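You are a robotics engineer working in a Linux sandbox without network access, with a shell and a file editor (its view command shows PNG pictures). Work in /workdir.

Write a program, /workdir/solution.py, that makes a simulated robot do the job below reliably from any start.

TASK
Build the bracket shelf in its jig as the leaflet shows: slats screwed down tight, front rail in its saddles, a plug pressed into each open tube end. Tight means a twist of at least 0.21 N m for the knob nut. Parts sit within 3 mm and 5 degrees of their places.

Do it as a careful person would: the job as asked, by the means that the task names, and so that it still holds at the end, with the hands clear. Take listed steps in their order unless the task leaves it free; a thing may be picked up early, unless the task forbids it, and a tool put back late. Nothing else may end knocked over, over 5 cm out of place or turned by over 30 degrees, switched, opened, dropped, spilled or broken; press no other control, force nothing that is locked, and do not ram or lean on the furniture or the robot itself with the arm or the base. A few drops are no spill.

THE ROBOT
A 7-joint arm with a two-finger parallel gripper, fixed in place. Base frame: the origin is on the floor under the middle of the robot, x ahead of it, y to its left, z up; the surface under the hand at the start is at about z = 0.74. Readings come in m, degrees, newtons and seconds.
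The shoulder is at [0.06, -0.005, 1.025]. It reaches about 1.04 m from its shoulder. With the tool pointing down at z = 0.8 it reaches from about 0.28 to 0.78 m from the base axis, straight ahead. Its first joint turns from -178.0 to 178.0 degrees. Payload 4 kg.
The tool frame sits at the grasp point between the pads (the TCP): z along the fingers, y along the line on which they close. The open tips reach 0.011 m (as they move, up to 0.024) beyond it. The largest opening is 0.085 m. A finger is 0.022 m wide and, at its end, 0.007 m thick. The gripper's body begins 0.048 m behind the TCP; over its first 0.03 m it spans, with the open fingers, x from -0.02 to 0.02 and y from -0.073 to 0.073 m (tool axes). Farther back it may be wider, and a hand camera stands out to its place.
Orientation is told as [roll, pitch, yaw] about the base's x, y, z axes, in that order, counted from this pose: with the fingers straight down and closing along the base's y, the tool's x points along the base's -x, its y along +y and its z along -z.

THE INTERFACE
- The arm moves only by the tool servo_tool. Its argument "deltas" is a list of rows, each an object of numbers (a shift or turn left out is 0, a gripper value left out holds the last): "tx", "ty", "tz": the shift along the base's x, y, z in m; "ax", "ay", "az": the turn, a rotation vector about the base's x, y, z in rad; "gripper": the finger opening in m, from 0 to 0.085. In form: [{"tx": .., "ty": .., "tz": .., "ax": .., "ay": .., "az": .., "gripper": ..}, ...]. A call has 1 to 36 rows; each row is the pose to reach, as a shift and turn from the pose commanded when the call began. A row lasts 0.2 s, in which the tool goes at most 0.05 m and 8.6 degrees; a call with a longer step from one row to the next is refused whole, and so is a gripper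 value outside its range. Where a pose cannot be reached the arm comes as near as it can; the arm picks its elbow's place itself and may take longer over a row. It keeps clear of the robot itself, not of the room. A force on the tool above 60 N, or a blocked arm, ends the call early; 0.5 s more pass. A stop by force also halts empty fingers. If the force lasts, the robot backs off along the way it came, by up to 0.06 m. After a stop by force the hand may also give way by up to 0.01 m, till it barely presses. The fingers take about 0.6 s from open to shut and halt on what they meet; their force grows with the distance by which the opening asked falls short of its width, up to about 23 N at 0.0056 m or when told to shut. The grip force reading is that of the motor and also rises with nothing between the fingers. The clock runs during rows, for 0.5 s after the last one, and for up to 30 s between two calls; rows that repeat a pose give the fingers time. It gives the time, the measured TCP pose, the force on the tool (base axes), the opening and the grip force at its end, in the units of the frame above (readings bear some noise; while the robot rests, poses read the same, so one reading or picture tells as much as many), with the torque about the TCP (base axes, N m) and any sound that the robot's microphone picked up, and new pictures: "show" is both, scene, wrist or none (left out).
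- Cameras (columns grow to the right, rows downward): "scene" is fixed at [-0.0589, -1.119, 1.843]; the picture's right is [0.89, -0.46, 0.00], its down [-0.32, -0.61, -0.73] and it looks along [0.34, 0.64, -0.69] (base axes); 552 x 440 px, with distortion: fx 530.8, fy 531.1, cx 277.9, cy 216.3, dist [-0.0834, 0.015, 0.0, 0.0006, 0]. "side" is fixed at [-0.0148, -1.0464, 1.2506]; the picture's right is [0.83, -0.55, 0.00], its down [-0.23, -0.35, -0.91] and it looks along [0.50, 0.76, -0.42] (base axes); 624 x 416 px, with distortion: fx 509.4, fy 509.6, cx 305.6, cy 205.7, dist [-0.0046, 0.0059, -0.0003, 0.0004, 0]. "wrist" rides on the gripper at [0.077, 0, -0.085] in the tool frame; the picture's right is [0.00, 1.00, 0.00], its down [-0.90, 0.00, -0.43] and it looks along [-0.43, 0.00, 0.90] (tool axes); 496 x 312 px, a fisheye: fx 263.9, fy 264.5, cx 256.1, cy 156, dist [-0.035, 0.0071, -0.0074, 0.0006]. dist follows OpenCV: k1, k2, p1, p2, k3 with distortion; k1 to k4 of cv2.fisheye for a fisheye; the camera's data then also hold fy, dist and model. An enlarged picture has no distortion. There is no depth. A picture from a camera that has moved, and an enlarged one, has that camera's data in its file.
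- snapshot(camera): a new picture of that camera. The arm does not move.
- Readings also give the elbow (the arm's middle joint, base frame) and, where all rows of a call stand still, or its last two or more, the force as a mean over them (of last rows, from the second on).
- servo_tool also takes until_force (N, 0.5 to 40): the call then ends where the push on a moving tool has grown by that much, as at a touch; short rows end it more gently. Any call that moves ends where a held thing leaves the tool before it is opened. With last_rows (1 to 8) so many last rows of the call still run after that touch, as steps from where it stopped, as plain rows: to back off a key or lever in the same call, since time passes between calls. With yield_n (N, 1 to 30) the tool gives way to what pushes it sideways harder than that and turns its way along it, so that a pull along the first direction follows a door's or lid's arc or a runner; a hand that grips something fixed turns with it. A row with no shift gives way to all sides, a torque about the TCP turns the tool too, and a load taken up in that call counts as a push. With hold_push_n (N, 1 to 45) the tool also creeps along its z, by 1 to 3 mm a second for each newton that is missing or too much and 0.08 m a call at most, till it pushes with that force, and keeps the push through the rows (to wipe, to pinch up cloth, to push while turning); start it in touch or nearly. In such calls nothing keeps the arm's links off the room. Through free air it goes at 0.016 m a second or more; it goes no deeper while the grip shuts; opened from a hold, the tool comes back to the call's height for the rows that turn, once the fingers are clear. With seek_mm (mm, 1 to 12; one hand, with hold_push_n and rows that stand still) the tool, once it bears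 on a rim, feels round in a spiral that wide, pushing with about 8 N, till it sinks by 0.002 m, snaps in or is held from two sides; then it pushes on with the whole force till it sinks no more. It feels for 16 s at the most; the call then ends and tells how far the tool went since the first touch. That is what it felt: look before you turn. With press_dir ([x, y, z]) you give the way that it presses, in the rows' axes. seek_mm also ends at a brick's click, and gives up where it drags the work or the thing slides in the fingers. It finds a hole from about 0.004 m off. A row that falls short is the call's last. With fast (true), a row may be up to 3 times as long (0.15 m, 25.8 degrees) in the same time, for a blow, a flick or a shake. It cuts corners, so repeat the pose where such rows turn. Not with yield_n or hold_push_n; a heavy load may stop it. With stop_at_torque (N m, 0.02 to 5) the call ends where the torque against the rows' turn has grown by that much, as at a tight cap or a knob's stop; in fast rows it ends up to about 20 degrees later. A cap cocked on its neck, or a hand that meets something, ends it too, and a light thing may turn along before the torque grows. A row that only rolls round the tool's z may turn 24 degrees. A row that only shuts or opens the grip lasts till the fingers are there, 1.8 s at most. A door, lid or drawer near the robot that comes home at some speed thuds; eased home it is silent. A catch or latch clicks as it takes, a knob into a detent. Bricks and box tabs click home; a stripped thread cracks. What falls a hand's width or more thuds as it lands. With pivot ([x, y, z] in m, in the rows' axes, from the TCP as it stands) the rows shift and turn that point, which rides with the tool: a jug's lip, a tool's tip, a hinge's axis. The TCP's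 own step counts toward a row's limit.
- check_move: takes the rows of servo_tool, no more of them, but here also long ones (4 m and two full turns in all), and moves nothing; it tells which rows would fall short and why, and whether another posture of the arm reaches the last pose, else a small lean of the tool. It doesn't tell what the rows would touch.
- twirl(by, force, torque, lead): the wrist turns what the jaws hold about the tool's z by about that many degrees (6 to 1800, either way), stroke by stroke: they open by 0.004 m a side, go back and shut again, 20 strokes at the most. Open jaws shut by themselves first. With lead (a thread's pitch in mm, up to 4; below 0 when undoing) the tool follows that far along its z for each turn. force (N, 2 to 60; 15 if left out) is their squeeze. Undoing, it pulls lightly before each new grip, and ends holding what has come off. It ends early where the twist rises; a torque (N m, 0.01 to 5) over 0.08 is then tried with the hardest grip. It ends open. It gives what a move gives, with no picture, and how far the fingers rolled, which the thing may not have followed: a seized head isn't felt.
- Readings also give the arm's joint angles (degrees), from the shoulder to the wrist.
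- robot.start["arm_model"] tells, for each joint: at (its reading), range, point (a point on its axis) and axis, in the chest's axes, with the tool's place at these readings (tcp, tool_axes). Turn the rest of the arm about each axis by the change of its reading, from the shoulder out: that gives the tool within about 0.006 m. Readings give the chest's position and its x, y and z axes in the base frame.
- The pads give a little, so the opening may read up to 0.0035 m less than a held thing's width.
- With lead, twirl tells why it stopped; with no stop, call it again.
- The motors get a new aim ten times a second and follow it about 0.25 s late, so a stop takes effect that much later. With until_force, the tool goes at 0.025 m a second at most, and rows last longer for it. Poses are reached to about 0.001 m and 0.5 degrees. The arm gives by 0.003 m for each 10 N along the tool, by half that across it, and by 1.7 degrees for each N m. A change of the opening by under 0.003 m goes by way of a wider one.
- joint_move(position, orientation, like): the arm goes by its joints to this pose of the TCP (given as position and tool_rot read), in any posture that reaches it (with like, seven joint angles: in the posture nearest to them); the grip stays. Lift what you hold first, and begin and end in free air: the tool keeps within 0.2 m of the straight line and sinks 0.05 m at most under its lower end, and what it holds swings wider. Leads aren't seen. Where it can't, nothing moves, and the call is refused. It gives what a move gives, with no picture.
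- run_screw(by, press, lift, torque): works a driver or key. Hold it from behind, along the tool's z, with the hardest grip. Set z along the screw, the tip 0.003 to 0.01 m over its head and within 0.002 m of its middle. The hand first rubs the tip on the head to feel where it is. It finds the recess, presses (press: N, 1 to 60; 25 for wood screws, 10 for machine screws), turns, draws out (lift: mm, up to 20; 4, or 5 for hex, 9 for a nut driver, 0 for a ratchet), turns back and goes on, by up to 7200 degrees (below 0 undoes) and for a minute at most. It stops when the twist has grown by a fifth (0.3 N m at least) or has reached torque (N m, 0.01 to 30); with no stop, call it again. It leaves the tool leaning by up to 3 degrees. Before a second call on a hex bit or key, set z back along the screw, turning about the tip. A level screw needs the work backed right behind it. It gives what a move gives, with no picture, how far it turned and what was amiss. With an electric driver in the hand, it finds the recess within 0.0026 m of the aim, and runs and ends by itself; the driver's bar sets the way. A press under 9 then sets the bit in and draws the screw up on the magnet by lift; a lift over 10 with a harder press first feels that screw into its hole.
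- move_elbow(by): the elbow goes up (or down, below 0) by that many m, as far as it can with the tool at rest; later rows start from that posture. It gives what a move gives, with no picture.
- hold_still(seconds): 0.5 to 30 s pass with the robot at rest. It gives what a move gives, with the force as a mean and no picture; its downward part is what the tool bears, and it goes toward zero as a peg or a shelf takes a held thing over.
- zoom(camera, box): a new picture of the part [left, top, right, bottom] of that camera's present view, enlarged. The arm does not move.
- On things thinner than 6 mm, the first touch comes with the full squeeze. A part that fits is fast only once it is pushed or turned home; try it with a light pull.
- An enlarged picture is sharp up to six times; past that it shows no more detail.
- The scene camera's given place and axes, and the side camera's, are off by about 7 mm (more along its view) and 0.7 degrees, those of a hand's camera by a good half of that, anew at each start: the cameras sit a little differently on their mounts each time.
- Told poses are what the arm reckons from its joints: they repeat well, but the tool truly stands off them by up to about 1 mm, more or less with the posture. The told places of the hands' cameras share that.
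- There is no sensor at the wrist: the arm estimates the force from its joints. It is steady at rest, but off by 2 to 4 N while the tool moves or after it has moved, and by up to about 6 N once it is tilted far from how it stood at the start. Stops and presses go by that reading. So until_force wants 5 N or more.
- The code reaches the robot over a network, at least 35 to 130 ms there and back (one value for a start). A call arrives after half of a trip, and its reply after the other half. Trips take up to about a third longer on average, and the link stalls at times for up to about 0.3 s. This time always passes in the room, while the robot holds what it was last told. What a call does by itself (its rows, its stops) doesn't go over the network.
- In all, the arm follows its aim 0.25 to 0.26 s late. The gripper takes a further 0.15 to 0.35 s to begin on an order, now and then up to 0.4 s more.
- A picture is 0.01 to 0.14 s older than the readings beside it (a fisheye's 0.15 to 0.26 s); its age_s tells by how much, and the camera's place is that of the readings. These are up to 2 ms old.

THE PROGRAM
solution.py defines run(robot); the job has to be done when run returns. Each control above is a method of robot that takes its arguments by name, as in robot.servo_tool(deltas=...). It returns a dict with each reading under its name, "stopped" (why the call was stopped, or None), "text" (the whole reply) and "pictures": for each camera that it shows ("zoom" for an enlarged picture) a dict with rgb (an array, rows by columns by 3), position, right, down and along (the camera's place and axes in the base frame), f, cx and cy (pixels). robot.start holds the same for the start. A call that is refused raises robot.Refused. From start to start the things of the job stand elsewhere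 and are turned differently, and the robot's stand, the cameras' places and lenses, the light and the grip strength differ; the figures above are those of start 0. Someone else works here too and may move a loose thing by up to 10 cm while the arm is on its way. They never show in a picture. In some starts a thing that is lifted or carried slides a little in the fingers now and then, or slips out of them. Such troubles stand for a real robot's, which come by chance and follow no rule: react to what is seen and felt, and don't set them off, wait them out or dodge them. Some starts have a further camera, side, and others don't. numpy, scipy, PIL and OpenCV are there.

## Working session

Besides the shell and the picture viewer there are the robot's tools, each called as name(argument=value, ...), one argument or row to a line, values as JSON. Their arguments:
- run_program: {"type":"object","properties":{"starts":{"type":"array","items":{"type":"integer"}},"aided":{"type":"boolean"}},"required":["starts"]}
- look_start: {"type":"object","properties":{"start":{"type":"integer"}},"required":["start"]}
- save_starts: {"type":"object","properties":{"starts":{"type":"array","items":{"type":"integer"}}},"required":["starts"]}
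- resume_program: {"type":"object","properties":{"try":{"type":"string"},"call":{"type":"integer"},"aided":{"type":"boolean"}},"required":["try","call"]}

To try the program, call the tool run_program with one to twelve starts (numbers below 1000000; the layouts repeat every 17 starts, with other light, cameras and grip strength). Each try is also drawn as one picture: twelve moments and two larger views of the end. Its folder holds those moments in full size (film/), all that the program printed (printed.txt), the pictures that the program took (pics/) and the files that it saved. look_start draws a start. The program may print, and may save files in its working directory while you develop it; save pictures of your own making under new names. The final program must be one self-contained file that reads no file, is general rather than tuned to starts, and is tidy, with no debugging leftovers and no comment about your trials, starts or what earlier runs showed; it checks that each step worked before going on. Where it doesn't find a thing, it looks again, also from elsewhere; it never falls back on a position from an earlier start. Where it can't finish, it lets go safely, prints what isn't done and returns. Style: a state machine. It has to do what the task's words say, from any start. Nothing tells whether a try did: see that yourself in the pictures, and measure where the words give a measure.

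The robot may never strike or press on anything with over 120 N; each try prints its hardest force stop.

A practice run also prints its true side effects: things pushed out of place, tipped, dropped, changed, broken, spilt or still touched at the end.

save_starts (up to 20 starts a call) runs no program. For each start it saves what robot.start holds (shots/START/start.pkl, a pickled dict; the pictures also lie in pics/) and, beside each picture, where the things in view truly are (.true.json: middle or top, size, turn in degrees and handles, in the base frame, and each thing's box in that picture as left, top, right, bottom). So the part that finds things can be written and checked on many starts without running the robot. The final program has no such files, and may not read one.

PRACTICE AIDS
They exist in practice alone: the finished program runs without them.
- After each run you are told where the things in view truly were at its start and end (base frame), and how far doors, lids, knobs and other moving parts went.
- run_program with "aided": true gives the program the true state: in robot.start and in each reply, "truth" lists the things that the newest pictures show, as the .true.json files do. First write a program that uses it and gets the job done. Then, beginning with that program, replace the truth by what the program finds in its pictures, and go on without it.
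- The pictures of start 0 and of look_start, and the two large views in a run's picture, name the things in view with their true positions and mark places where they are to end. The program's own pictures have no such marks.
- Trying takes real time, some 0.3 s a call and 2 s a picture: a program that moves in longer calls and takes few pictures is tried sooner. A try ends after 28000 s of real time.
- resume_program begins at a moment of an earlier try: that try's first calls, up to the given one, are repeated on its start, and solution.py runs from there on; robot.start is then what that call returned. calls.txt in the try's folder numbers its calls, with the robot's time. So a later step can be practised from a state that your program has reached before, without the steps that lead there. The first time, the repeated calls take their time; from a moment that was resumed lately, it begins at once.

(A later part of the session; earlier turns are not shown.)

View /workdir/pics/m.png

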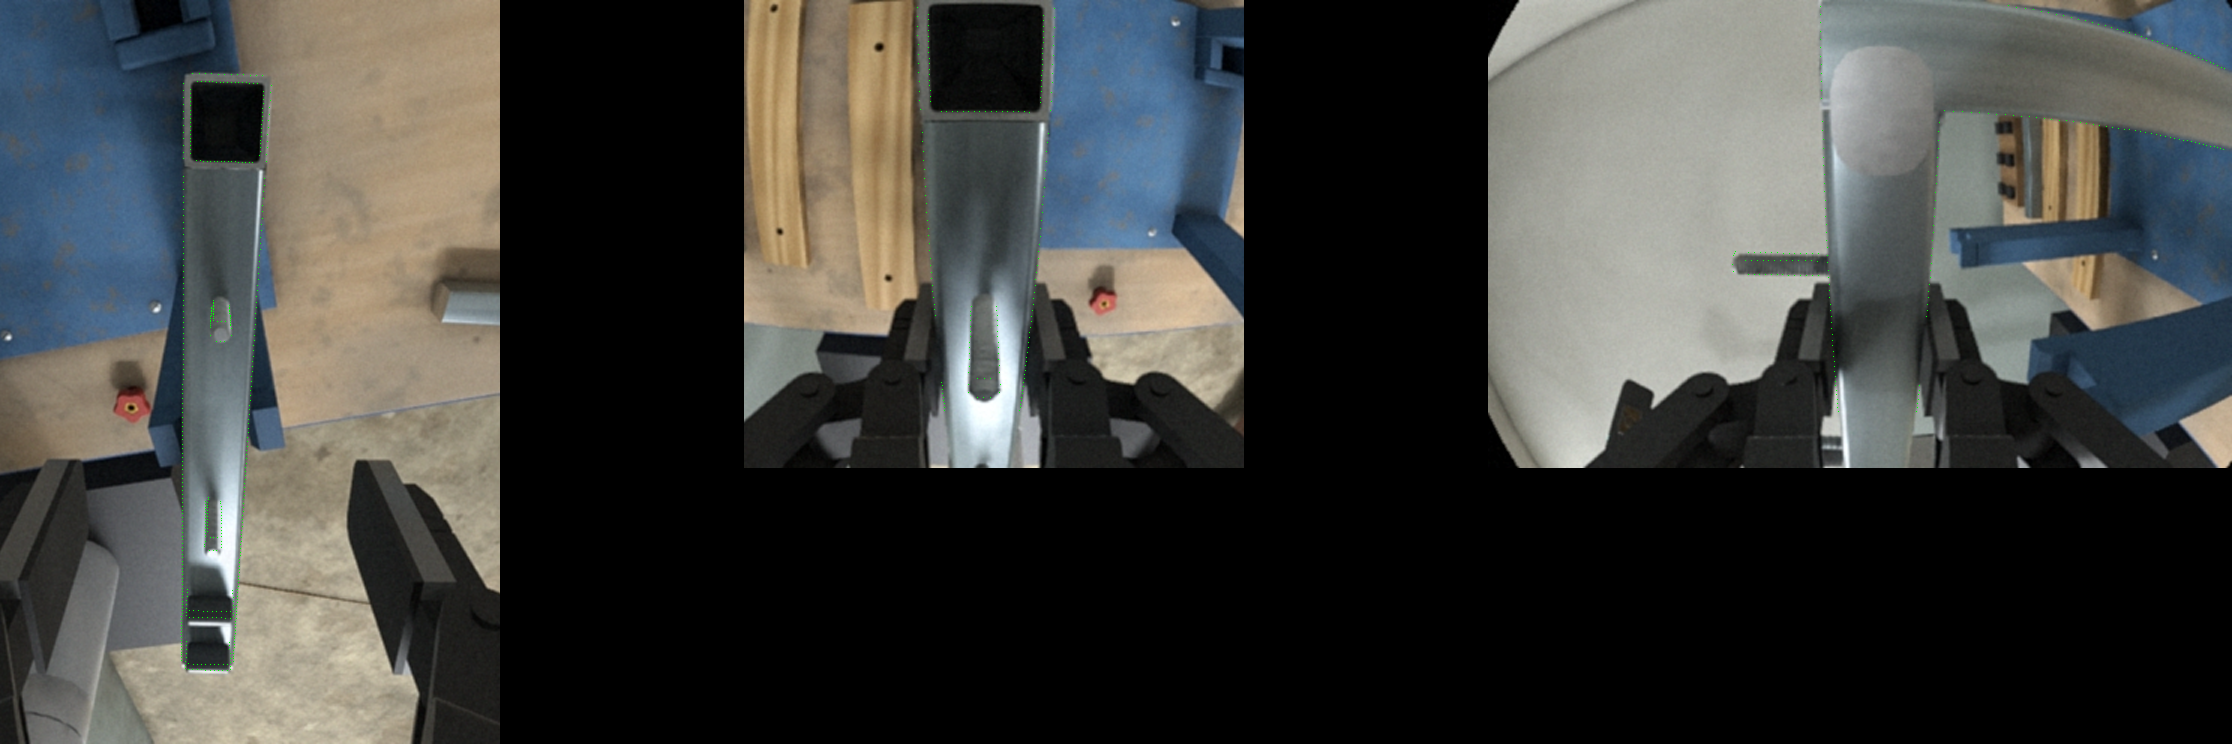

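```bash
cd /workdir; ls; ls src dev runs; wc -l src/*; cat dev/build.sh
```

```text
__pycache__
dev
pics
runs
shots
solution.py
src
start0
dev:
E0.npy
X0.npy
base0.py
build.sh
cal.pkl
dbg.py
e1.py
e2.py
e2lib.py
e3.py
e4.py
e5.py
fit0.py
g1.py
g2.py
g3.py
g4.py
g5.py
g6.py
g7.py
g8.py
g9.py
h1.py
h2.py
h3.py
h4.py
h5.py
jig0.pkl
jigs.pkl
jigs_true.pkl
lib.py
mk.sh
mont.py
res.py
show.py
t.py
t1.py
t2.py
t3.py
t4.py
t5.py
t6.py
t7.py
t8.py
x1.py
x2.py

runs:
001_start0
003_start0
004_start0
005_start0
006_start0
007_start0
008_start0
009_start0
010_start0
012_start0
013_start0
014_start0
014_start1
015_start19
015_start20
015_start22
015_start24
015_start26
015_start28
015_start29
015_start32
015_start33
015_start35
016_start0
016_start20
017_start0
017_start20

src:
a_geometry.py
b_shapes.py
c_arm.py
d_vision.py
e_motion.py
f_bench.py
g_job.py
   73 src/a_geometry.py
  152 src/b_shapes.py
  197 src/c_arm.py
  208 src/d_vision.py
  131 src/e_motion.py
  198 src/f_bench.py
  140 src/g_job.py
 1099 total
#!/bin/sh
cd /workdir; cat src/[a-z]_*.py > solution.py
for f in "$@"; do cat dev/$f >> solution.py; done
python3 -c "import ast;ast.parse(open('/workdir/solution.py').read())" && wc -l solution.py
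```

```bash
cd /workdir; cat src/a_geometry.py src/b_shapes.py src/c_arm.py
```

```text
"""Builds the bracket shelf in its jig, in the order that the leaflet shows.

The hand camera finds the jig and the parts by fitting their shapes to its pictures. Every
grasp and journey is planned against those shapes, and every step is checked by touch and by
sight before the state machine at the end of this file goes on to the next.
"""
import itertools

import cv2
import numpy as np
from scipy.spatial.transform import Rotation

MM = 0.001
inv = np.linalg.inv
norm = np.linalg.norm


class Setback(Exception):
    """A step did not go as it should; the message says what was seen or felt."""


# ---------------------------------------------------------------- poses (4 x 4 matrices)

def pose(position=(0, 0, 0), rotation=np.eye(3)):
    result = np.eye(4)
    result[:3, :3], result[:3, 3] = rotation, position
    return result


def shift(x=0.0, y=0.0, z=0.0):
    return pose((x, y, z))


def screw(motion):
    """The pose given by a shift and a rotation vector."""
    return pose(motion[:3], cv2.Rodrigues(np.array(motion[3:], float))[0])


def turn(axis, degrees):
    return screw(np.radians(degrees) * np.eye(6)[3 + "xyz".index(axis)])


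def apply(frame, points):
    return np.asarray(points) @ frame[:3, :3].T + frame[:3, 3]


def rotation_between(start, end):
    return Rotation.from_matrix(end[:3, :3] @ start[:3, :3].T).as_rotvec()


def apart(first, second):
    """The distance and the angle in degrees between two poses."""
    return norm(first[:3, 3] - second[:3, 3]), np.degrees(norm(rotation_between(first, second)))


def between(start, end, step, degrees):
    """Evenly spaced poses on the straight way from start (left out) to end."""
    distance, angle = apart(start, end)
    count = max(1, int(np.ceil(max(distance / step, angle / degrees))))
    way, swing = end[:3, 3] - start[:3, 3], rotation_between(start, end)
    return [pose(start[:3, 3] + share * way, cv2.Rodrigues(share * swing)[0] @ start[:3, :3])
            for share in np.arange(1, count + 1) / count]


def heading(frame):
    return np.degrees(np.arctan2(frame[1, 0], frame[0, 0]))


def about(point, motion):
    """A motion carried out about a point instead of the origin."""
    return pose(point) @ motion @ pose(-np.asarray(point))


# ---------------------------------------------------------------- shapes (given in mm)

class Shape:
    """A solid made of boxes, with samples along the edges that a picture can show.

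    A box is (x0, x1, y0, y1, z0, z1, edge radius); bars are rounded only along their length.
    An edge sample holds a point, the normals of the two faces that meet there, their rounding,
    and whether it is the rim of a dark hole.
    """

    def __init__(self, boxes, rims=(), spacing=2.0, box_edges=True, bars=False):
        self.boxes = np.array(boxes, float) * MM
        edges = [self._box_edges(spacing * MM, bars)] if box_edges else []
        self.edges = np.vstack(edges + list(rims))

    def _box_edges(self, spacing, bars):
        found = []
        for box, axis, (s1, s2) in itertools.product(self.boxes, range(3), itertools.product((-1, 1), repeat=2)):
            limits, radius = box[:6].reshape(3, 2), box[6]
            a1, a2 = (axis + 1) % 3, (axis + 2) % 3
            low, high = limits[axis]
            margin = min(radius + MM, 0.3 * (high - low))
            rows = np.zeros((max(2, int((high - low) / spacing)), 11))
            rows[:, axis] = np.linspace(low + margin, high - margin, len(rows))
            rows[:, a1], rows[:, a2] = limits[a1, int(s1 > 0)], limits[a2, int(s2 > 0)]
            rows[:, 3 + a1], rows[:, 6 + a2] = s1, s2
            rows[:, 9] = 0 if bars and axis != np.ptp(limits, axis=1).argmax() else radius
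            found.append(rows)
        rows = np.vstack(found)
        point, n1, n2 = rows[:, :3], 0.2 * MM * rows[:, 3:6], 0.2 * MM * rows[:, 6:9]
        covered = [self.distance(point + nudge) < 0 for nudge in (n1 - n2, n2 - n1, n1 + n2)]
        return rows[~np.any(covered, axis=0)]

    def distance(self, points):
        """How far points (in the shape's frame) are outside it."""
        nearest = np.inf
        for box in self.boxes:
            out = np.maximum(box[0:6:2] - points, points - box[1:6:2])
            nearest = np.minimum(nearest, norm(np.maximum(out, 0), axis=-1) + np.minimum(out.max(axis=-1), 0))
        return nearest

    def hides(self, points, eye):
        """Whether the shape stands between each of the points and the eye."""
        way = (eye - points + 1e-12)[:, None]
        low = (self.boxes[:, 0:6:2] - points[:, None]) / way
        high = (self.boxes[:, 1:6:2] - points[:, None]) / way
        enter, leave = np.minimum(low, high).max(axis=2), np.maximum(low, high).min(axis=2)
        return ((enter < leave) & (leave > 0) & (enter < 1)).any(axis=1)

    def points(self, spacing):
        """Points that fill the shape out to its corners."""
        grids = [np.meshgrid(*[np.linspace(low, high, int((high - low) / spacing) + 2)
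                               for low, high in box[:6].reshape(3, 2)]) for box in self.boxes]
        return np.vstack([np.reshape(grid, (3, -1)).T for grid in grids])


def rim(face, outline, normals, radius=0.0, hole=True):
    """Edge samples along an outline (mm) in the xy plane of face, whose z is the surface normal."""
    count = len(outline)
    flat = np.zeros((count, 1))
    return np.c_[apply(face, np.c_[outline * MM, flat]), np.tile(face[:3, 2], (count, 1)),
                 np.c_[normals, flat] @ face[:3, :3].T, flat + radius * MM, flat + hole]


def round_hole(face, radius):
    angles = np.radians(np.arange(0, 360, 10))
    ring = np.c_[np.cos(angles), np.sin(angles)]
    return rim(face, radius * ring, -ring)


def square_hole(face, half):
    sides = np.repeat([[1, 0], [0, 1], [-1, 0], [0, -1]], 17, axis=0)
    along = np.tile(np.linspace(2 - half, half - 2, 17), 4)[:, None]
    return rim(face, half * sides + along * sides[:, ::-1], -sides)


def mirrored(box):
    """A box and its mirror image in the xz plane."""
    return [box, (*box[:2], -box[3], -box[2], *box[4:])]


def star_rims():
    """The upper and lower edge of a knob's five-lobed head."""
    angles = np.radians(np.arange(0, 360, 4))
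    outline = (13.2 + 1.8 * np.cos(5 * angles))[:, None] * np.c_[np.cos(angles), np.sin(angles)]
    along = np.roll(outline, -1, axis=0) - np.roll(outline, 1, axis=0)
    normals = np.c_[along[:, 1], -along[:, 0]] / norm(along, axis=1)[:, None]
    return [rim(face, outline, normals, 2.0, hole=False)
            for face in (shift(z=21 * MM), shift(z=11 * MM) @ turn("x", 180))]


# The jig's frame is on the bench top, midway between its sockets; x points away from the robot.
JIG = Shape([(-200, 45, -150, 150, 0, 12, 1.5)] + [box for half in (
    (-182, -160.5, 82, 138, 12, 187, 1.5), (-182, -160.5, 82, 97, 187, 202, 1.5),
    (-182, -160.5, 123, 138, 187, 202, 1.5), (13, 39.5, 82, 138, 12, 152, 1.5),
    (-28.3, -13.5, 82, 138, 12, 34, 2), (-13.5, 13, 82, 97, 12, 34, 2),
    (-13.5, 13, 123, 138, 12, 34, 2)) for box in mirrored(half)], spacing=5)

# A bracket's frame is under the foot of its upright; its arm points along -x.
STUDS_X, SADDLE_X, ARM_TOP = (-55 * MM, -135 * MM), -203.5 * MM, 200 * MM
UPRIGHT_END = shift(z=ARM_TOP)
ARM_END = shift(x=-237.5 * MM, z=187.5 * MM) @ turn("y", -90)
BRACKET = Shape([(-12.5, 12.5, -12.5, 12.5, 0, 200, 1.5), (-237.5, -12.5, -12.5, 12.5, 175, 200, 1.5),
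                 (-58, -52, -3, 3, 200, 228, 2.9), (-138, -132, -3, 3, 200, 228, 2.9),
                 (-189, -185, -10, 10, 200, 213, 0.3), (-222, -218, -10, 10, 200, 213, 0.3)],
                [square_hole(UPRIGHT_END, 10.5), square_hole(ARM_END, 10.5)], bars=True)

# Slat and rail lie along x with their frame under their middle.
SLAT = Shape([(-150, 150, -27.5, 27.5, 0, 15, 1.0)],
             [round_hole(shift(x=x * MM, z=15 * MM), 4.0) for x in (-110, 110)], spacing=3)
RAIL_ENDS = [shift(x=side * 139 * MM, z=12.5 * MM) @ turn("y", side * 90) for side in (1, -1)]
RAIL = Shape([(-139, 139, -12.5, 12.5, 0, 25, 1.5)], [square_hole(end, 10.5) for end in RAIL_ENDS], bars=True)

# A plug's frame is under its cap, where the tube's end comes to lie; a knob's is under its hub.
PLUG = Shape([(-12.5, 12.5, -12.5, 12.5, 0, 10, 1.5), (-10.5, 10.5, -10.5, 10.5, -15, 0, 1.0)], spacing=1.2)
KNOB = Shape([(-11, 11, -11, 11, 11, 20.9, 0), (-6, 6, -6, 6, 0, 11, 0)],
             star_rims() + [round_hole(shift(z=21 * MM), 3.0)], box_edges=False)

# In the jig's frame: the bench with the walls at its left and back, and the free bench top.
BENCH = Shape([(-320, 390, -600, 600, -50, 0, 0)], spacing=500)
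WALLS = Shape([(-900, 500, 600, 700, -500, 900, 0), (390, 500, -900, 700, -500, 900, 0)], spacing=500)
BENCH_AREA = (-0.315, 0.30, -0.595, 0.595)

# The leaflet's board leans back from its lower edge.
LEAFLET = Shape([(0, 4, -210, 210, 0, 297, 0)], spacing=10)
LEAFLET_LEAN = turn("y", 28)
LEAFLET_FOOT = Shape([(0, 40, -210, 210, 0, 1, 0)], spacing=500)

# The piece of the holder round one plug, and the room that is kept clear until the bench has been seen.
PEDESTAL = Shape([(-32, 32, -32, 32, -21, 0, 0)], spacing=500)
UNSEEN = Shape([(-320, 390, -600, 600, 0, 250, 0)], spacing=500)


class Thing:
    """A shape at a place."""

    def __init__(self, shape, place):
        self.shape, self.place = shape, place

    @property
    def corners(self):
        return apply(self.place, self.shape.points(1))

    @property
    def middle(self):
        return (self.corners.min(axis=0) + self.corners.max(axis=0)) / 2

    def gap(self, points):
        """How near some points come to it."""
        return self.shape.distance(apply(inv(self.place), points)).min()


# ---------------------------------------------------------------- the arm's geometry

UPPER_ARM, FOREARM, HAND = 0.4208, 0.3143, 0.3095
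DOWN = turn("x", 180)               # fingers down, camera towards +x
LEVEL_READING = turn("y", 180)      # the tool when its orientation reads zero
MOUNT = pose((0.077, 0, -0.085), np.array([[0, 1, 0], [-0.9026, 0, -0.4305], [-0.4305, 0, 0.9026]]).T)


def fingertip(opening):
    """How far the fingertips reach beyond the TCP."""
    return np.sqrt(0.05715 ** 2 - (opening / 2 - 0.0065) ** 2) - 0.0334


def hand_shape(opening):
    """Fingers, linkage and palm in the tool's frame."""
    side, tip = opening / 2 / MM, fingertip(opening) / MM
    halves = [(-11, 11, side, side + 7, tip - 38, tip, 0), (-9, 9, side + 7, side + 14, tip - 44, tip - 6, 0),
              (-15, 15, side, side + 30, tip - 56, tip - 38, 0), (-20, 20, 0, 62 + side / 4, -95, tip - 60, 0)]
    return Shape([box for half in halves for box in mirrored(half)], spacing=200)


def pad_edges(opening):
    """The far edge and the tip of each finger's pad, as the hand camera sees them."""
    tip = fingertip(opening) / MM
    outline = np.r_[np.c_[np.full(28, -11), np.linspace(tip - 33, tip - 6, 28)], np.c_[np.linspace(-6, 6, 20), np.full(20, tip)]]
    normals = np.repeat([[-1, 0], [0, 1]], [28, 20], axis=0)
    return Shape([(-20, 20, -60, 60, -95, -60, 0)],
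                 [rim(shift(y=side * opening / 2) @ turn("x", side * 90), outline * [1, side], normals * [1, side], hole=False)
                  for side in (1, -1)], box_edges=False)


def hand_balls(opening):
    """Balls (x, y, z, radius) that fill the whole hand with its camera and wrist."""
    fingers = hand_shape(opening).points(0.014)
    balls = [(0, 0, z, 38) for z in range(-125, -260, -18)] + [(0, 0, -280, 44), (0, 0, -310, 50)]
    balls += [(x, y, -100, 18) for x in (-16, 16) for y in (-16, 16)]
    balls += [(-44, y, z, 14) for y in (-9, 9) for z in (-92, -110)]
    balls += [(82, y, -100, 18) for y in (-6, 6)] + [(55, 0, -112, 10)]
    balls += [(58, y, -150, 21) for y in (-30, -10, 10, 30)]
    return np.vstack([np.c_[fingers, np.zeros(len(fingers))], np.array(balls) * MM])


def _rotations(axis, angles):
    return Rotation.from_rotvec(np.outer(angles, np.eye(3)["xyz".index(axis)])).as_matrix()


class Kinematics:
    """Joint angles (degrees) and poses of the tool, each from the other."""

    FLIP = np.diag([-1.0, -1.0, 1.0])
    SWIVELS = np.radians(np.arange(-90, 91, 6.0))[:, None]

    def __init__(self, start):
        model = start["arm_model"]
        chest = pose(start["chest position"], np.array(start["chest axes"]).T)
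        self.points = apply(chest, model["point"])
        self.axes = np.array(model["axis"]) @ chest[:3, :3].T
        self.axes /= norm(self.axes, axis=1)[:, None]
        self.readings, self.limits = np.array(model["at"]), np.array(model["range"])
        self.tool = chest @ pose(model["tcp"], Rotation.from_matrix(np.array(model["tool_axes"]).T).as_matrix())
        self.shoulder = np.r_[self.points[0, :2], self.points[1, 2]]

    def forward(self, joints):
        """The tool's poses and the elbow's places for rows of joint angles."""
        changes = np.radians(np.atleast_2d(joints) - self.readings)
        frames = [np.tile(np.eye(4), (len(changes), 1, 1))]
        for point, axis, change in zip(self.points, self.axes, changes.T):
            step = frames[0].copy()
            step[:, :3, :3] = Rotation.from_rotvec(np.outer(change, axis)).as_matrix()
            step[:, :3, 3] = point - step[:, :3, :3] @ point
            frames.append(frames[-1] @ step)
        return frames[-1] @ self.tool, (frames[3] @ np.r_[self.points[3], 1])[:, :3]

    def refine(self, joints, tool):
        """The joint angles nearest to the given ones that reach a pose exactly."""
        for _ in range(4):
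            tools, _ = self.forward(joints + np.vstack([np.zeros(7), 0.1 * np.eye(7)]))
            misses = np.array([np.r_[tool[:3, 3] - t[:3, 3], 0.3 * rotation_between(t, tool)] for t in tools])
            slope = (misses[0] - misses[1:]).T / 0.1
            joints = joints + slope.T @ np.linalg.solve(slope @ slope.T + 2e-8 * np.eye(6), misses[0])
        return joints

    def postures(self, tool):
        """Joint angles that about reach a pose, for each swivel of the elbow and either bend of the wrist."""
        line = tool[:3, 3] - HAND * tool[:3, 2] - self.shoulder
        reach = norm(line)
        if not 0.2 < reach < UPPER_ARM + FOREARM - 0.006:
            return None
        ahead = line / reach
        side = np.cross(ahead, [0, 0, 1]) / np.hypot(*ahead[:2])
        lift = np.arccos((UPPER_ARM ** 2 + reach ** 2 - FOREARM ** 2) / (2 * UPPER_ARM * reach))
        out = np.cos(self.SWIVELS) * np.cross(side, ahead) + np.sin(self.SWIVELS) * side
        upper_way = np.cos(lift) * ahead + np.sin(lift) * out
        sense = np.where(upper_way[:, :2] @ ahead[:2] < 0, -1, 1)
        q1 = np.arctan2(sense * upper_way[:, 1], sense * upper_way[:, 0])
        q2 = sense * np.arccos(upper_way[:, 2])
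        upper = _rotations("z", q1) @ _rotations("y", q2)
        fore = np.einsum("nji,nj->ni", upper, (line - UPPER_ARM * upper_way) / FOREARM)
        q3, q4 = -np.arctan2(fore[:, 1], fore[:, 0]), np.arccos(np.clip(fore[:, 2], -1, 1))
        lower = upper @ _rotations("z", -q3) @ _rotations("y", q4)
        wrist = lower.transpose(0, 2, 1) @ tool[:3, :3] @ self.FLIP
        return np.degrees(np.vstack([
            np.c_[q1, q2, q3, q4, -np.arctan2(bend * wrist[:, 1, 2], bend * wrist[:, 0, 2]),
                  bend * np.arccos(np.clip(wrist[:, 2, 2], -1, 1)),
                  -np.arctan2(bend * wrist[:, 2, 1], -bend * wrist[:, 2, 0])] for bend in (1, -1)]))

    def margins(self, joints):
        return np.minimum(joints - self.limits[:, 0], self.limits[:, 1] - joints)


class Planner:
    """Chooses postures and ways that keep the arm and what it holds clear of the things about it."""

    TRAVEL_MARGIN = 0.02

    def __init__(self, start):
        self.kinematics = Kinematics(start)
        self.body = Thing(Shape([(-50, 50, -50, 50, -290, 60, 0), (-220, 110, -140, 140, -400, -270, 0)], spacing=500),
                          pose(self.kinematics.shoulder))
        self.random = np.random.default_rng(0)

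    @staticmethod
    def _gap(centres, radii, things):
        gap = np.full(len(centres), np.inf)
        for thing in things:
            gap = np.minimum(gap, (thing.shape.distance(apply(inv(thing.place), centres)) - radii).min(axis=1))
        return gap

    def hand_gap(self, tools, balls, things):
        """For each pose of the tool, how near the balls that ride with it come to the things."""
        tools = np.asarray(tools)
        centres = balls[:, :3] @ tools[:, :3, :3].transpose(0, 2, 1) + tools[:, None, :3, 3]
        return self._gap(centres, balls[:, 3], [*things, self.body])

    def arm_gap(self, joints, balls, things):
        """For each posture, how near the arm's links come to the things, or the hand to the upper arm."""
        tools, elbows = self.kinematics.forward(joints)
        shoulder, wrists = self.kinematics.shoulder, tools[:, :3, 3] - HAND * tools[:, :3, 2]
        share = np.linspace(0, 1, 9)[:, None]
        fore = elbows[:, None] + share * (wrists - elbows)[:, None]
        upper = shoulder + share * (elbows - shoulder)[:, None]
        riding = balls[balls[:, 2] > -0.2][::3]
        centres = riding[:, :3] @ tools[:, :3, :3].transpose(0, 2, 1) + tools[:, None, :3, 3]
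        own = (norm(centres[:, :, None] - upper[:, None], axis=3).min(axis=2) - riding[:, 3] - 0.05).min(axis=1)
        return np.minimum(self._gap(np.hstack([fore, upper]), 0.052, things), own)

    def posture(self, tools, near, balls, things):
        """The cost and the best posture at the first of some poses from which the arm can follow the rest."""
        options = [self.kinematics.postures(tool) for tool in tools]
        if any(option is None for option in options):
            return np.inf, None
        options = np.array(options)
        margins = self.kinematics.margins(options).min(axis=0)
        smooth = np.abs(np.diff(options, axis=0, prepend=options[:1]))[..., [1, 3, 5]].max(axis=(0, 2)) < 60
        smooth &= np.ptp(options[..., 6], axis=0) < 180
        swivel = np.abs(np.degrees(np.tile(self.kinematics.SWIVELS[:, 0], 2)))
        costs = (np.clip(22 - margins, 0, None) ** 2).sum(axis=1) / 12 + 0.25 * swivel + 25 * (options[0, :, 5] < 0)
        costs += 0.05 * np.abs(options[0] - near).max(axis=1) + 0.3 * np.clip(np.abs(options[0, :, 4]) - 90, 0, None)
        costs[(margins.min(axis=1) < 4) | ~smooth] = np.inf
        for index in np.argsort(costs)[:12]:
            if np.isfinite(costs[index]) and self.arm_gap(options[:, index], balls, things).min() > self.TRAVEL_MARGIN:
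                return costs[index], self.kinematics.refine(options[0, index], tools[0])
        return np.inf, None

    def route(self, start, goal, balls, things):
        """Postures to pass, each on a straight line of the joints from the last, or None."""
        def gap(joints):
            tools, _ = self.kinematics.forward(joints)
            return np.minimum(self.hand_gap(tools, balls, things), self.arm_gap(joints, balls, things))

        start_gap, goal_gap = gap([start, goal])

        def free(first, second):
            line = np.linspace(first, second, int(np.abs(second - first).max() / 2) + 3)
            allowed = np.minimum(start_gap - 0.003 + 0.001 * np.abs(line - start).max(axis=1),
                                 goal_gap - 0.003 + 0.001 * np.abs(line - goal).max(axis=1))
            needed = np.minimum(allowed, self.TRAVEL_MARGIN)
            return all((gap(line[part]) >= needed[part]).all() for part in (slice(2, None, 6), slice(None)))

        for vias in self._detours(start, goal):
            path = [start, *vias, goal]
            if all(self.kinematics.margins(via).min() > 3 for via in vias) and all(map(free, path, path[1:])):
                return path[1:]
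        return None

    def _detours(self, start, goal):
        """Postures to try on the way: none, then with the arm raised ever higher, then at random."""
        raising = np.array([0, -1, 0, 0, 0, 0, 0])
        yield []
        for height in (8, 16, 26, 38):
            yield [(start + goal) / 2 + height * raising]
            yield [start + height * raising, goal + height * raising]
        for spread in np.linspace(5, 40, 300):
            yield [start + self.random.uniform(low, high, 7) * (goal - start) + self.random.normal(0.5 * spread * raising, spread / 2)
                   for low, high in ((0, 0.5), (0.5, 1))]
```

```bash
cd /workdir; cat src/d_vision.py src/e_motion.py
```

```text
# ---------------------------------------------------------------- seeing

OPPONENTS = np.array([[1 / 3, 1 / 3, 1 / 3], [1.5, -1.5, 0], [0, 1.5, -1.5]], np.float32)
BRIGHTER, WARMER, LESS_RED = np.array([1, 0, 0.0]), np.array([0, 0.7, 0.7]), np.array([0.3, -0.9, 0.3])


class View:
    """A picture with the place of its camera, and the hand that shows in it."""

    def __init__(self, picture, camera, hand=None):
        self.picture, self.camera, self.hand = picture, camera, hand
        self.rgb = cv2.GaussianBlur(picture["rgb"].astype(np.float32), (0, 0), 0.7)
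        self.colours = self.rgb @ OPPONENTS.T
        self.focal = np.array([picture["f"], picture.get("fy", picture["f"])])

    def pixels(self, points, camera=None):
        local = apply(inv(self.camera if camera is None else camera), points)
        flat = local[..., :2] / np.maximum(local[..., 2:], 1e-3)
        radius = np.maximum(norm(flat, axis=-1, keepdims=True), 1e-9)
        if self.picture.get("model") == "fisheye":
            angle = np.minimum(np.arctan(radius), 1.3)
            flat = flat / radius * angle * np.polyval([*self.picture["dist"][::-1], 1], angle ** 2)
        elif "dist" in self.picture:
            flat = flat * np.polyval([*self.picture["dist"][1::-1], 1], np.minimum(radius, 1) ** 2)
        return flat * self.focal + [self.picture["cx"], self.picture["cy"]]

    def shows(self, points, things=()):
        """Whether points are in the picture and not behind the hand or one of the things."""
        pixels = self.pixels(points)
        shown = (pixels > 3).all(axis=1) & (pixels < np.array(self.rgb.shape[1::-1]) - 4).all(axis=1)
        for thing in filter(None, (self.hand, *things)):
            local = inv(thing.place)
            shown[shown] = ~thing.shape.hides(apply(local, points[shown]), apply(local, self.camera[:3, 3]))
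        return shown

    @staticmethod
    def sample(image, pixels):
        return cv2.remap(image, pixels.astype(np.float32), None, cv2.INTER_LINEAR, borderMode=cv2.BORDER_REPLICATE)

    def edges_near(self, pixels, normals, reach, tones):
        """How far along its normal each pixel's best edge lies, and how strong that is.

        A tone is the change of colour expected across the edge; with a zero tone any change counts.
        """
        steps = np.arange(-int(reach) - 2, int(reach) + 2.1, 0.5)
        line = pixels[:, None] + steps[:, None] * normals[:, None]
        along = normals[:, None, ::-1] * [-1, 1]
        profile = np.mean([self.sample(self.colours, line + k * along) for k in range(-2, 3)], axis=0)
        change, steps = profile[:, 2:] - profile[:, :-2], steps[1:-1]
        slope = np.where(tones.any(axis=1)[:, None], np.einsum("nsc,nc->ns", change, tones), norm(change, axis=2))
        middle = slope[:, 1:-1]
        peaks = np.where((middle >= slope[:, 2:]) & (middle > slope[:, :-2]), np.maximum(middle, 0), 0)
        best = (peaks * np.exp(-0.5 * (steps[1:-1] / reach) ** 2)).argmax(axis=1)
        rows = np.arange(len(pixels))
        before, peak, after = slope[rows, best], slope[rows, best + 1], slope[rows, best + 2]
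        fraction = np.clip(0.25 * (before - after) / np.minimum(before - 2 * peak + after, -1e-6), -0.25, 0.25)
        return steps[best + 1] + fraction, peaks[rows, best]


class Match:
    """The edges of a shape at a place, paired with the edges found near them in one view."""

    def __init__(self, view, shape, place, reach, tone, things):
        eye = apply(inv(place), view.camera[:3, 3])
        edges = shape.edges
        point, n1, n2, radius, hole = edges[:, :3], edges[:, 3:6], edges[:, 6:9], edges[:, 9:10], edges[:, 10] > 0
        way = (eye - point) / norm(eye - point, axis=1)[:, None]
        face1, face2 = (n1 * way).sum(axis=1)[:, None], (n2 * way).sum(axis=1)[:, None]
        outline = ((face1 > 0) != (face2 > 0))[:, 0]
        normal = np.where(outline[:, None], n1 * np.abs(face2) + n2 * np.abs(face1), n1 + n2)
        normal /= norm(normal, axis=1)[:, None]
        contour = point + radius * (normal - n1 - n2)
        seen = np.where(hole, face1[:, 0] > 0.2, np.maximum(face1, face2)[:, 0] > 0)
        seen[seen] = ~shape.hides((point + 0.3 * MM * (n1 + n2))[seen], eye)
        seen[seen] = view.shows(apply(place, contour[seen]), things)

        self.view, self.points, self.count, self.index = view, contour[seen], int(seen.sum()), seen
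        if not self.count:
            return
        n1, n2, hole, outline = n1[seen], n2[seen], hole[seen], outline[seen]
        pixels = view.pixels(apply(place, self.points))
        along = view.pixels(apply(place, self.points + MM * np.cross(n1, n2))) - pixels
        outward = view.pixels(apply(place, self.points + MM * np.where(hole[:, None], n2, normal[seen]))) - pixels
        self.normals = along[:, ::-1] * [-1, 1] / np.maximum(norm(along, axis=1), 1e-6)[:, None]
        self.normals *= np.where((self.normals * outward).sum(axis=1) < 0, -1, 1)[:, None]
        self.scale = view.focal[0] / np.median(norm(eye - self.points, axis=1))
        tones = np.where(hole[:, None], -BRIGHTER, outline[:, None] * tone)
        offsets, strength = view.edges_near(pixels, self.normals, max(2.0, reach * self.scale), tones)
        self.found = pixels + offsets[:, None] * self.normals
        self.importance = np.where(hole, 2.0, np.where(outline, 1.0, 0.3))
        self.clear = np.clip((strength - 1.5) / 5, 0, 1)

    def misses(self, place, camera=None):
        return ((self.view.pixels(apply(place, self.points), camera) - self.found) * self.normals).sum(axis=1)


def fit(views, shape, place, doubt, reaches, tone=np.zeros(3), things=(), axes=None, mount_doubt=None):
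    """Moves a shape from a guessed place onto its edges in the views.

    doubt is how far the guess may be off along and about the given axes or its own (mm, degrees);
    reaches are how far (mm) edges are sought, round by round. With mount_doubt the cameras are also
    corrected, all alike. Gives the place, the share of edges that agree, and that correction.
    """
    spread = np.r_[doubt, np.zeros(6) if mount_doubt is None else mount_doubt] * np.tile(np.repeat([MM, np.pi / 180], 3), 2)
    free = np.flatnonzero(spread)
    told, axes = [view.camera for view in views], place if axes is None else axes

    def unpack(values):
        motion = np.zeros(12)
        motion[free] = values * spread[free]
        return axes @ screw(motion[:6]) @ inv(axes) @ place, screw(motion[6:])

    def misses(values):
        moved, mount = unpack(values)
        return np.concatenate([match.misses(moved, camera @ mount) for match, camera in matches])

    values = np.zeros(len(free))
    for reach in reaches:
        moved, mount = unpack(values)
        for view, camera in zip(views, told):
            view.camera = camera @ mount
        matches = [(Match(view, shape, moved, reach * MM, tone, things), camera) for view, camera in zip(views, told)]
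        matches = [pair for pair in matches if pair[0].count > 10]
        if not matches:
            return place, 0.0, np.eye(4)
        importance, clear, scale = (np.concatenate([np.broadcast_to(getattr(match, name), match.count) for match, _ in matches])
                                    for name in ("importance", "clear", "scale"))
        softness = np.maximum(0.6, reach * MM * scale / 4)
        slope = np.array([misses(values + 0.01 * step) - misses(values) for step in np.eye(len(free))]).reshape(len(free), len(clear)).T / 0.01
        for _ in range(6):
            miss = misses(values)
            weight = 0.1 * importance * clear / (softness ** 2 + miss ** 2)
            values = values - np.linalg.solve(slope.T * weight @ slope + np.eye(len(free)), slope.T @ (weight * miss) + values)
    agree = np.abs(misses(values)) < 0.8 + 0.5 * MM * scale
    moved, mount = unpack(values)
    for view, camera in zip(views, told):
        view.camera = camera @ mount
    return moved, (importance * clear * agree).sum() / importance.sum(), mount


def ramp(values, low, high):
    """-1 at low and +1 at high."""
    return np.clip(2 * (values - low) / (high - low) - 1, -1, 1)


def tints(rgb):
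    """Brightness, redness and yellowness on log scales."""
    logs = np.log(rgb + 8)
    return np.stack([logs.mean(axis=-1), logs[..., 0] - logs[..., 1], logs[..., 1] - logs[..., 2]], axis=-1)


class Plan:
    """Views laid together into a map of tints, seen from above, at a height over a frame's floor."""

    def __init__(self, views, frame, area, height, cell, things=()):
        self.frame, self.cell = frame, cell
        self.xs, self.ys = np.arange(area[0], area[1], cell), np.arange(area[2], area[3], cell)
        points = apply(frame, np.stack(np.meshgrid(self.xs, self.ys, height, indexing="ij"), axis=-1).reshape(-1, 3))
        size = len(self.xs), len(self.ys)
        total, weights = np.zeros((*size, 3)), np.zeros((*size, 1))
        for view in views:
            weight = view.shows(points, things) / (norm(points[:, :2] - view.camera[:2, 3], axis=1) + 0.1) ** 6
            total += weight.reshape(weights.shape) * tints(view.sample(view.rgb, view.pixels(points).reshape(*size, 2)))
            weights += weight.reshape(weights.shape)
        self.seen, self.tints = weights[..., 0] > 0, total / np.maximum(weights, 1e-9)

    def search(self, cue, shape, rest, turns, band=0.006):
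        """The likeliest places of a shape that lies as rest says, with their scores, best first.

        cue tells from a tint how much it is the shape's (-1 to 1). A score is near 1 where the
        shape's footprint is filled with that tint and the tint ends there.
        """
        corners = apply(rest, shape.points(1))
        size = int((norm(corners[:, :2], axis=1).max() + 2 * band) / self.cell) + 1
        steps, levels = np.arange(-size, size + 1) * self.cell, np.linspace(*np.percentile(corners[:, 2], [0, 100]), 7)
        distance = shape.distance(apply(inv(rest), np.stack(np.meshgrid(steps, steps, levels, indexing="ij"), axis=-1))).min(axis=2)
        inside, outside = distance <= 1e-6, (distance > band) & (distance < 2 * band)
        kernel = (0.6 * inside / inside.sum() - 0.4 * outside / outside.sum()).astype(np.float32)
        evidence = (self.seen * cue(self.tints)).astype(np.float32)
        scores, angles = np.full(evidence.shape, -np.inf), np.zeros(evidence.shape)
        for angle in turns:
            turned = cv2.warpAffine(kernel, cv2.getRotationMatrix2D((size, size), float(angle), 1), kernel.shape)
            score = cv2.filter2D(evidence, -1, turned, borderType=cv2.BORDER_CONSTANT)
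            angles[score > scores], scores = angle, np.maximum(scores, score)
        peaks = np.argwhere((scores >= cv2.dilate(scores, np.ones((9, 9)))) & (scores > 0.2))
        found = [(scores[i, j], self.frame @ shift(self.xs[i], self.ys[j]) @ turn("z", angles[i, j]) @ rest) for i, j in peaks]
        return sorted(found, key=lambda pair: -pair[0])[:40]


def cover(view, evidence, shape, place):
    """Slides and turns a shape on its plane until its silhouette takes in the most evidence; gives that sum and the place."""
    corners = shape.points(1).reshape(-1, 8, 3)

    def taken_in(trial):
        mask = np.zeros(evidence.shape, np.uint8)
        for pixels in view.pixels(apply(trial, corners)):
            cv2.fillConvexPoly(mask, cv2.convexHull((16 * pixels).astype(np.int32)), 1, shift=4)
        return evidence[mask > 0].sum()

    best, middle = (taken_in(place), place), corners.mean(axis=(0, 1))
    for size in np.repeat([4, 2, 1, 0.5], 3):
        steps = [screw(size * np.array([4 * MM * x, 4 * MM * y, 0, 0, 0, 0.025 * spin]))
                 for x, y, spin in itertools.product((-1, 0, 1), repeat=3)]
        best = max(((taken_in(trial), trial) for trial in (best[1] @ about(middle, step) for step in steps)),
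                   key=lambda pair: pair[0])
    return best


# ---------------------------------------------------------------- moving

class Arm:
    """The robot's controls in terms of poses; keeps track of the pose commanded and of what is held."""

    def __init__(self, robot):
        self.robot, self.planner = robot, Planner(robot.start)
        self.reading = robot.start
        self.aim = self.tool
        self.held = self.grasp = None       # the thing in the fingers, and the tool's pose in its frame
        self.lens, self.mount_error = robot.start["pictures"]["wrist"], np.eye(4)
        self.camera_offsets = []

    @property
    def tool(self):
        turned = Rotation.from_euler("xyz", self.reading["tool_rot"], degrees=True).as_matrix()
        return pose(self.reading["position"], turned) @ LEVEL_READING

    @property
    def joints(self):
        return np.array(self.reading["joint angles"])

    @property
    def opening(self):
        return self.reading["gripper_width"]

    def balls(self, opening=None):
        """The balls that fill the hand and what it holds."""
        balls = hand_balls(self.opening if opening is None else opening)
        if self.held is None:
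            return balls
        load = apply(inv(self.grasp), self.held.shape.points(0.025))
        return np.vstack([balls, np.c_[load, np.zeros(len(load))]])

    def call(self, control, **arguments):
        try:
            reply = getattr(self.robot, control)(**arguments)
        except self.robot.Refused as refusal:
            raise Setback(f"{control} was refused: {refusal}") from None
        if "position" in reply:
            self.reading = reply
        return reply

    def follow(self, poses, **options):
        """Sends poses as rows; tells whether the tool went all the way."""
        opening = options.pop("opening", None)
        for first in range(0, len(poses), 36):
            part = poses[first:first + 36]
            rows = [dict(zip(("tx", "ty", "tz", "ax", "ay", "az"),
                             np.r_[tool[:3, 3] - self.aim[:3, 3], rotation_between(self.aim, tool)].tolist()))
                    for tool in part]
            if opening is not None:
                rows = [dict(row, gripper=float(opening)) for row in rows]
            reply = self.call("servo_tool", deltas=rows, **options)
            if reply["stopped"] or "short" in reply["text"]:
                self.aim = self.tool
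                return False
            self.aim = part[-1]
        return True

    def line(self, goal, step=0.025, rest=0):
        """Goes straight to a pose through free air."""
        if not self.follow(between(self.aim, goal, step, 6) + [goal] * rest):
            raise Setback(f"a move ended early: {self.reading['stopped'] or 'out of reach'}")

    def settle(self, goal):
        """Goes to a pose and takes out what the arm falls short of it."""
        self.line(goal, step=0.01, rest=1)
        for _ in range(2):
            distance, angle = apart(self.tool, goal)
            if distance < 0.45 * MM and angle < 0.25:
                break
            self.aim = self.tool
            self.line(goal, rest=1)

    def feel(self, goal, force, step=0.005):
        """Goes straight towards a pose until it meets that force; tells whether it did."""
        return not self.follow(between(self.aim, goal, step, 3), until_force=force)

    def short_of(self, goal, way):
        """How far the tool stands before a pose, along a direction."""
        return (goal[:3, 3] - self.tool[:3, 3]) @ way

    def open_to(self, opening):
        self.follow([self.aim], opening=opening)

    def travel(self, goal, joints, things):
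        """Goes by the joints to a pose and posture, around the things."""
        kinematics = self.planner.kinematics
        route = self.planner.route(self.joints, joints, self.balls(), things)
        if route is None:
            raise Setback("there is no free way for the arm")
        legs = [leg for start, end in zip([self.joints, *route], route)
                for leg in np.linspace(start, end, int(np.abs(end - start).max() / 75) + 2)[1:]]
        for leg in legs:
            tool = goal if leg is legs[-1] else kinematics.forward(leg)[0][0]
            angles = Rotation.from_matrix((tool @ LEVEL_READING)[:3, :3]).as_euler("xyz", degrees=True)
            reply = self.call("joint_move", position=tool[:3, 3].tolist(), orientation=angles.tolist(), like=leg.tolist())
            self.aim = self.tool if reply["stopped"] else tool
            if reply["stopped"]:
                raise Setback(f"a journey ended early: {reply['stopped']}")

    def look(self, points=None):
        """A view from the hand: enlarged to take in some points, or else the whole picture."""
        self.follow([self.aim])
        if points is None:
            picture = self.call("snapshot", camera="wrist")["pictures"]["wrist"]
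        else:
            whole = View(self.lens, self.tool @ MOUNT @ self.mount_error)
            pixels, size = whole.pixels(np.asarray(points)), np.array(whole.rgb.shape[1::-1])
            half = np.minimum(max(np.ptp(pixels, axis=0).max() / 2 + 8, 42), size / 2 - 1)
            middle = np.clip((pixels.min(axis=0) + pixels.max(axis=0)) / 2, half, size - half)
            box = np.r_[middle - half, middle + half].round().astype(int).tolist()
            picture = self.call("zoom", camera="wrist", box=box)["pictures"]["zoom"]
        camera = camera_place(picture)
        self.camera_offsets.append(camera[:3, 3] - (self.tool @ MOUNT)[:3, 3])
        camera = pose(-np.median(self.camera_offsets, axis=0)) @ camera
        self.aim = camera @ inv(MOUNT)
        return View(picture, camera @ self.mount_error, Thing(hand_shape(self.opening), self.aim))


def camera_place(picture):
    axes = np.array([picture["right"], picture["down"], picture["along"]]).T
    return pose(picture["position"], Rotation.from_matrix(axes).as_matrix())


def viewpoint(target, distance, yaw, lean=0.0):
    """The tool's pose that has the camera look at a point (in target's frame) from above, its top towards yaw."""
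    return target @ turn("z", yaw) @ turn("y", lean) @ shift(z=distance) @ turn("z", -90) @ DOWN @ inv(MOUNT)
```

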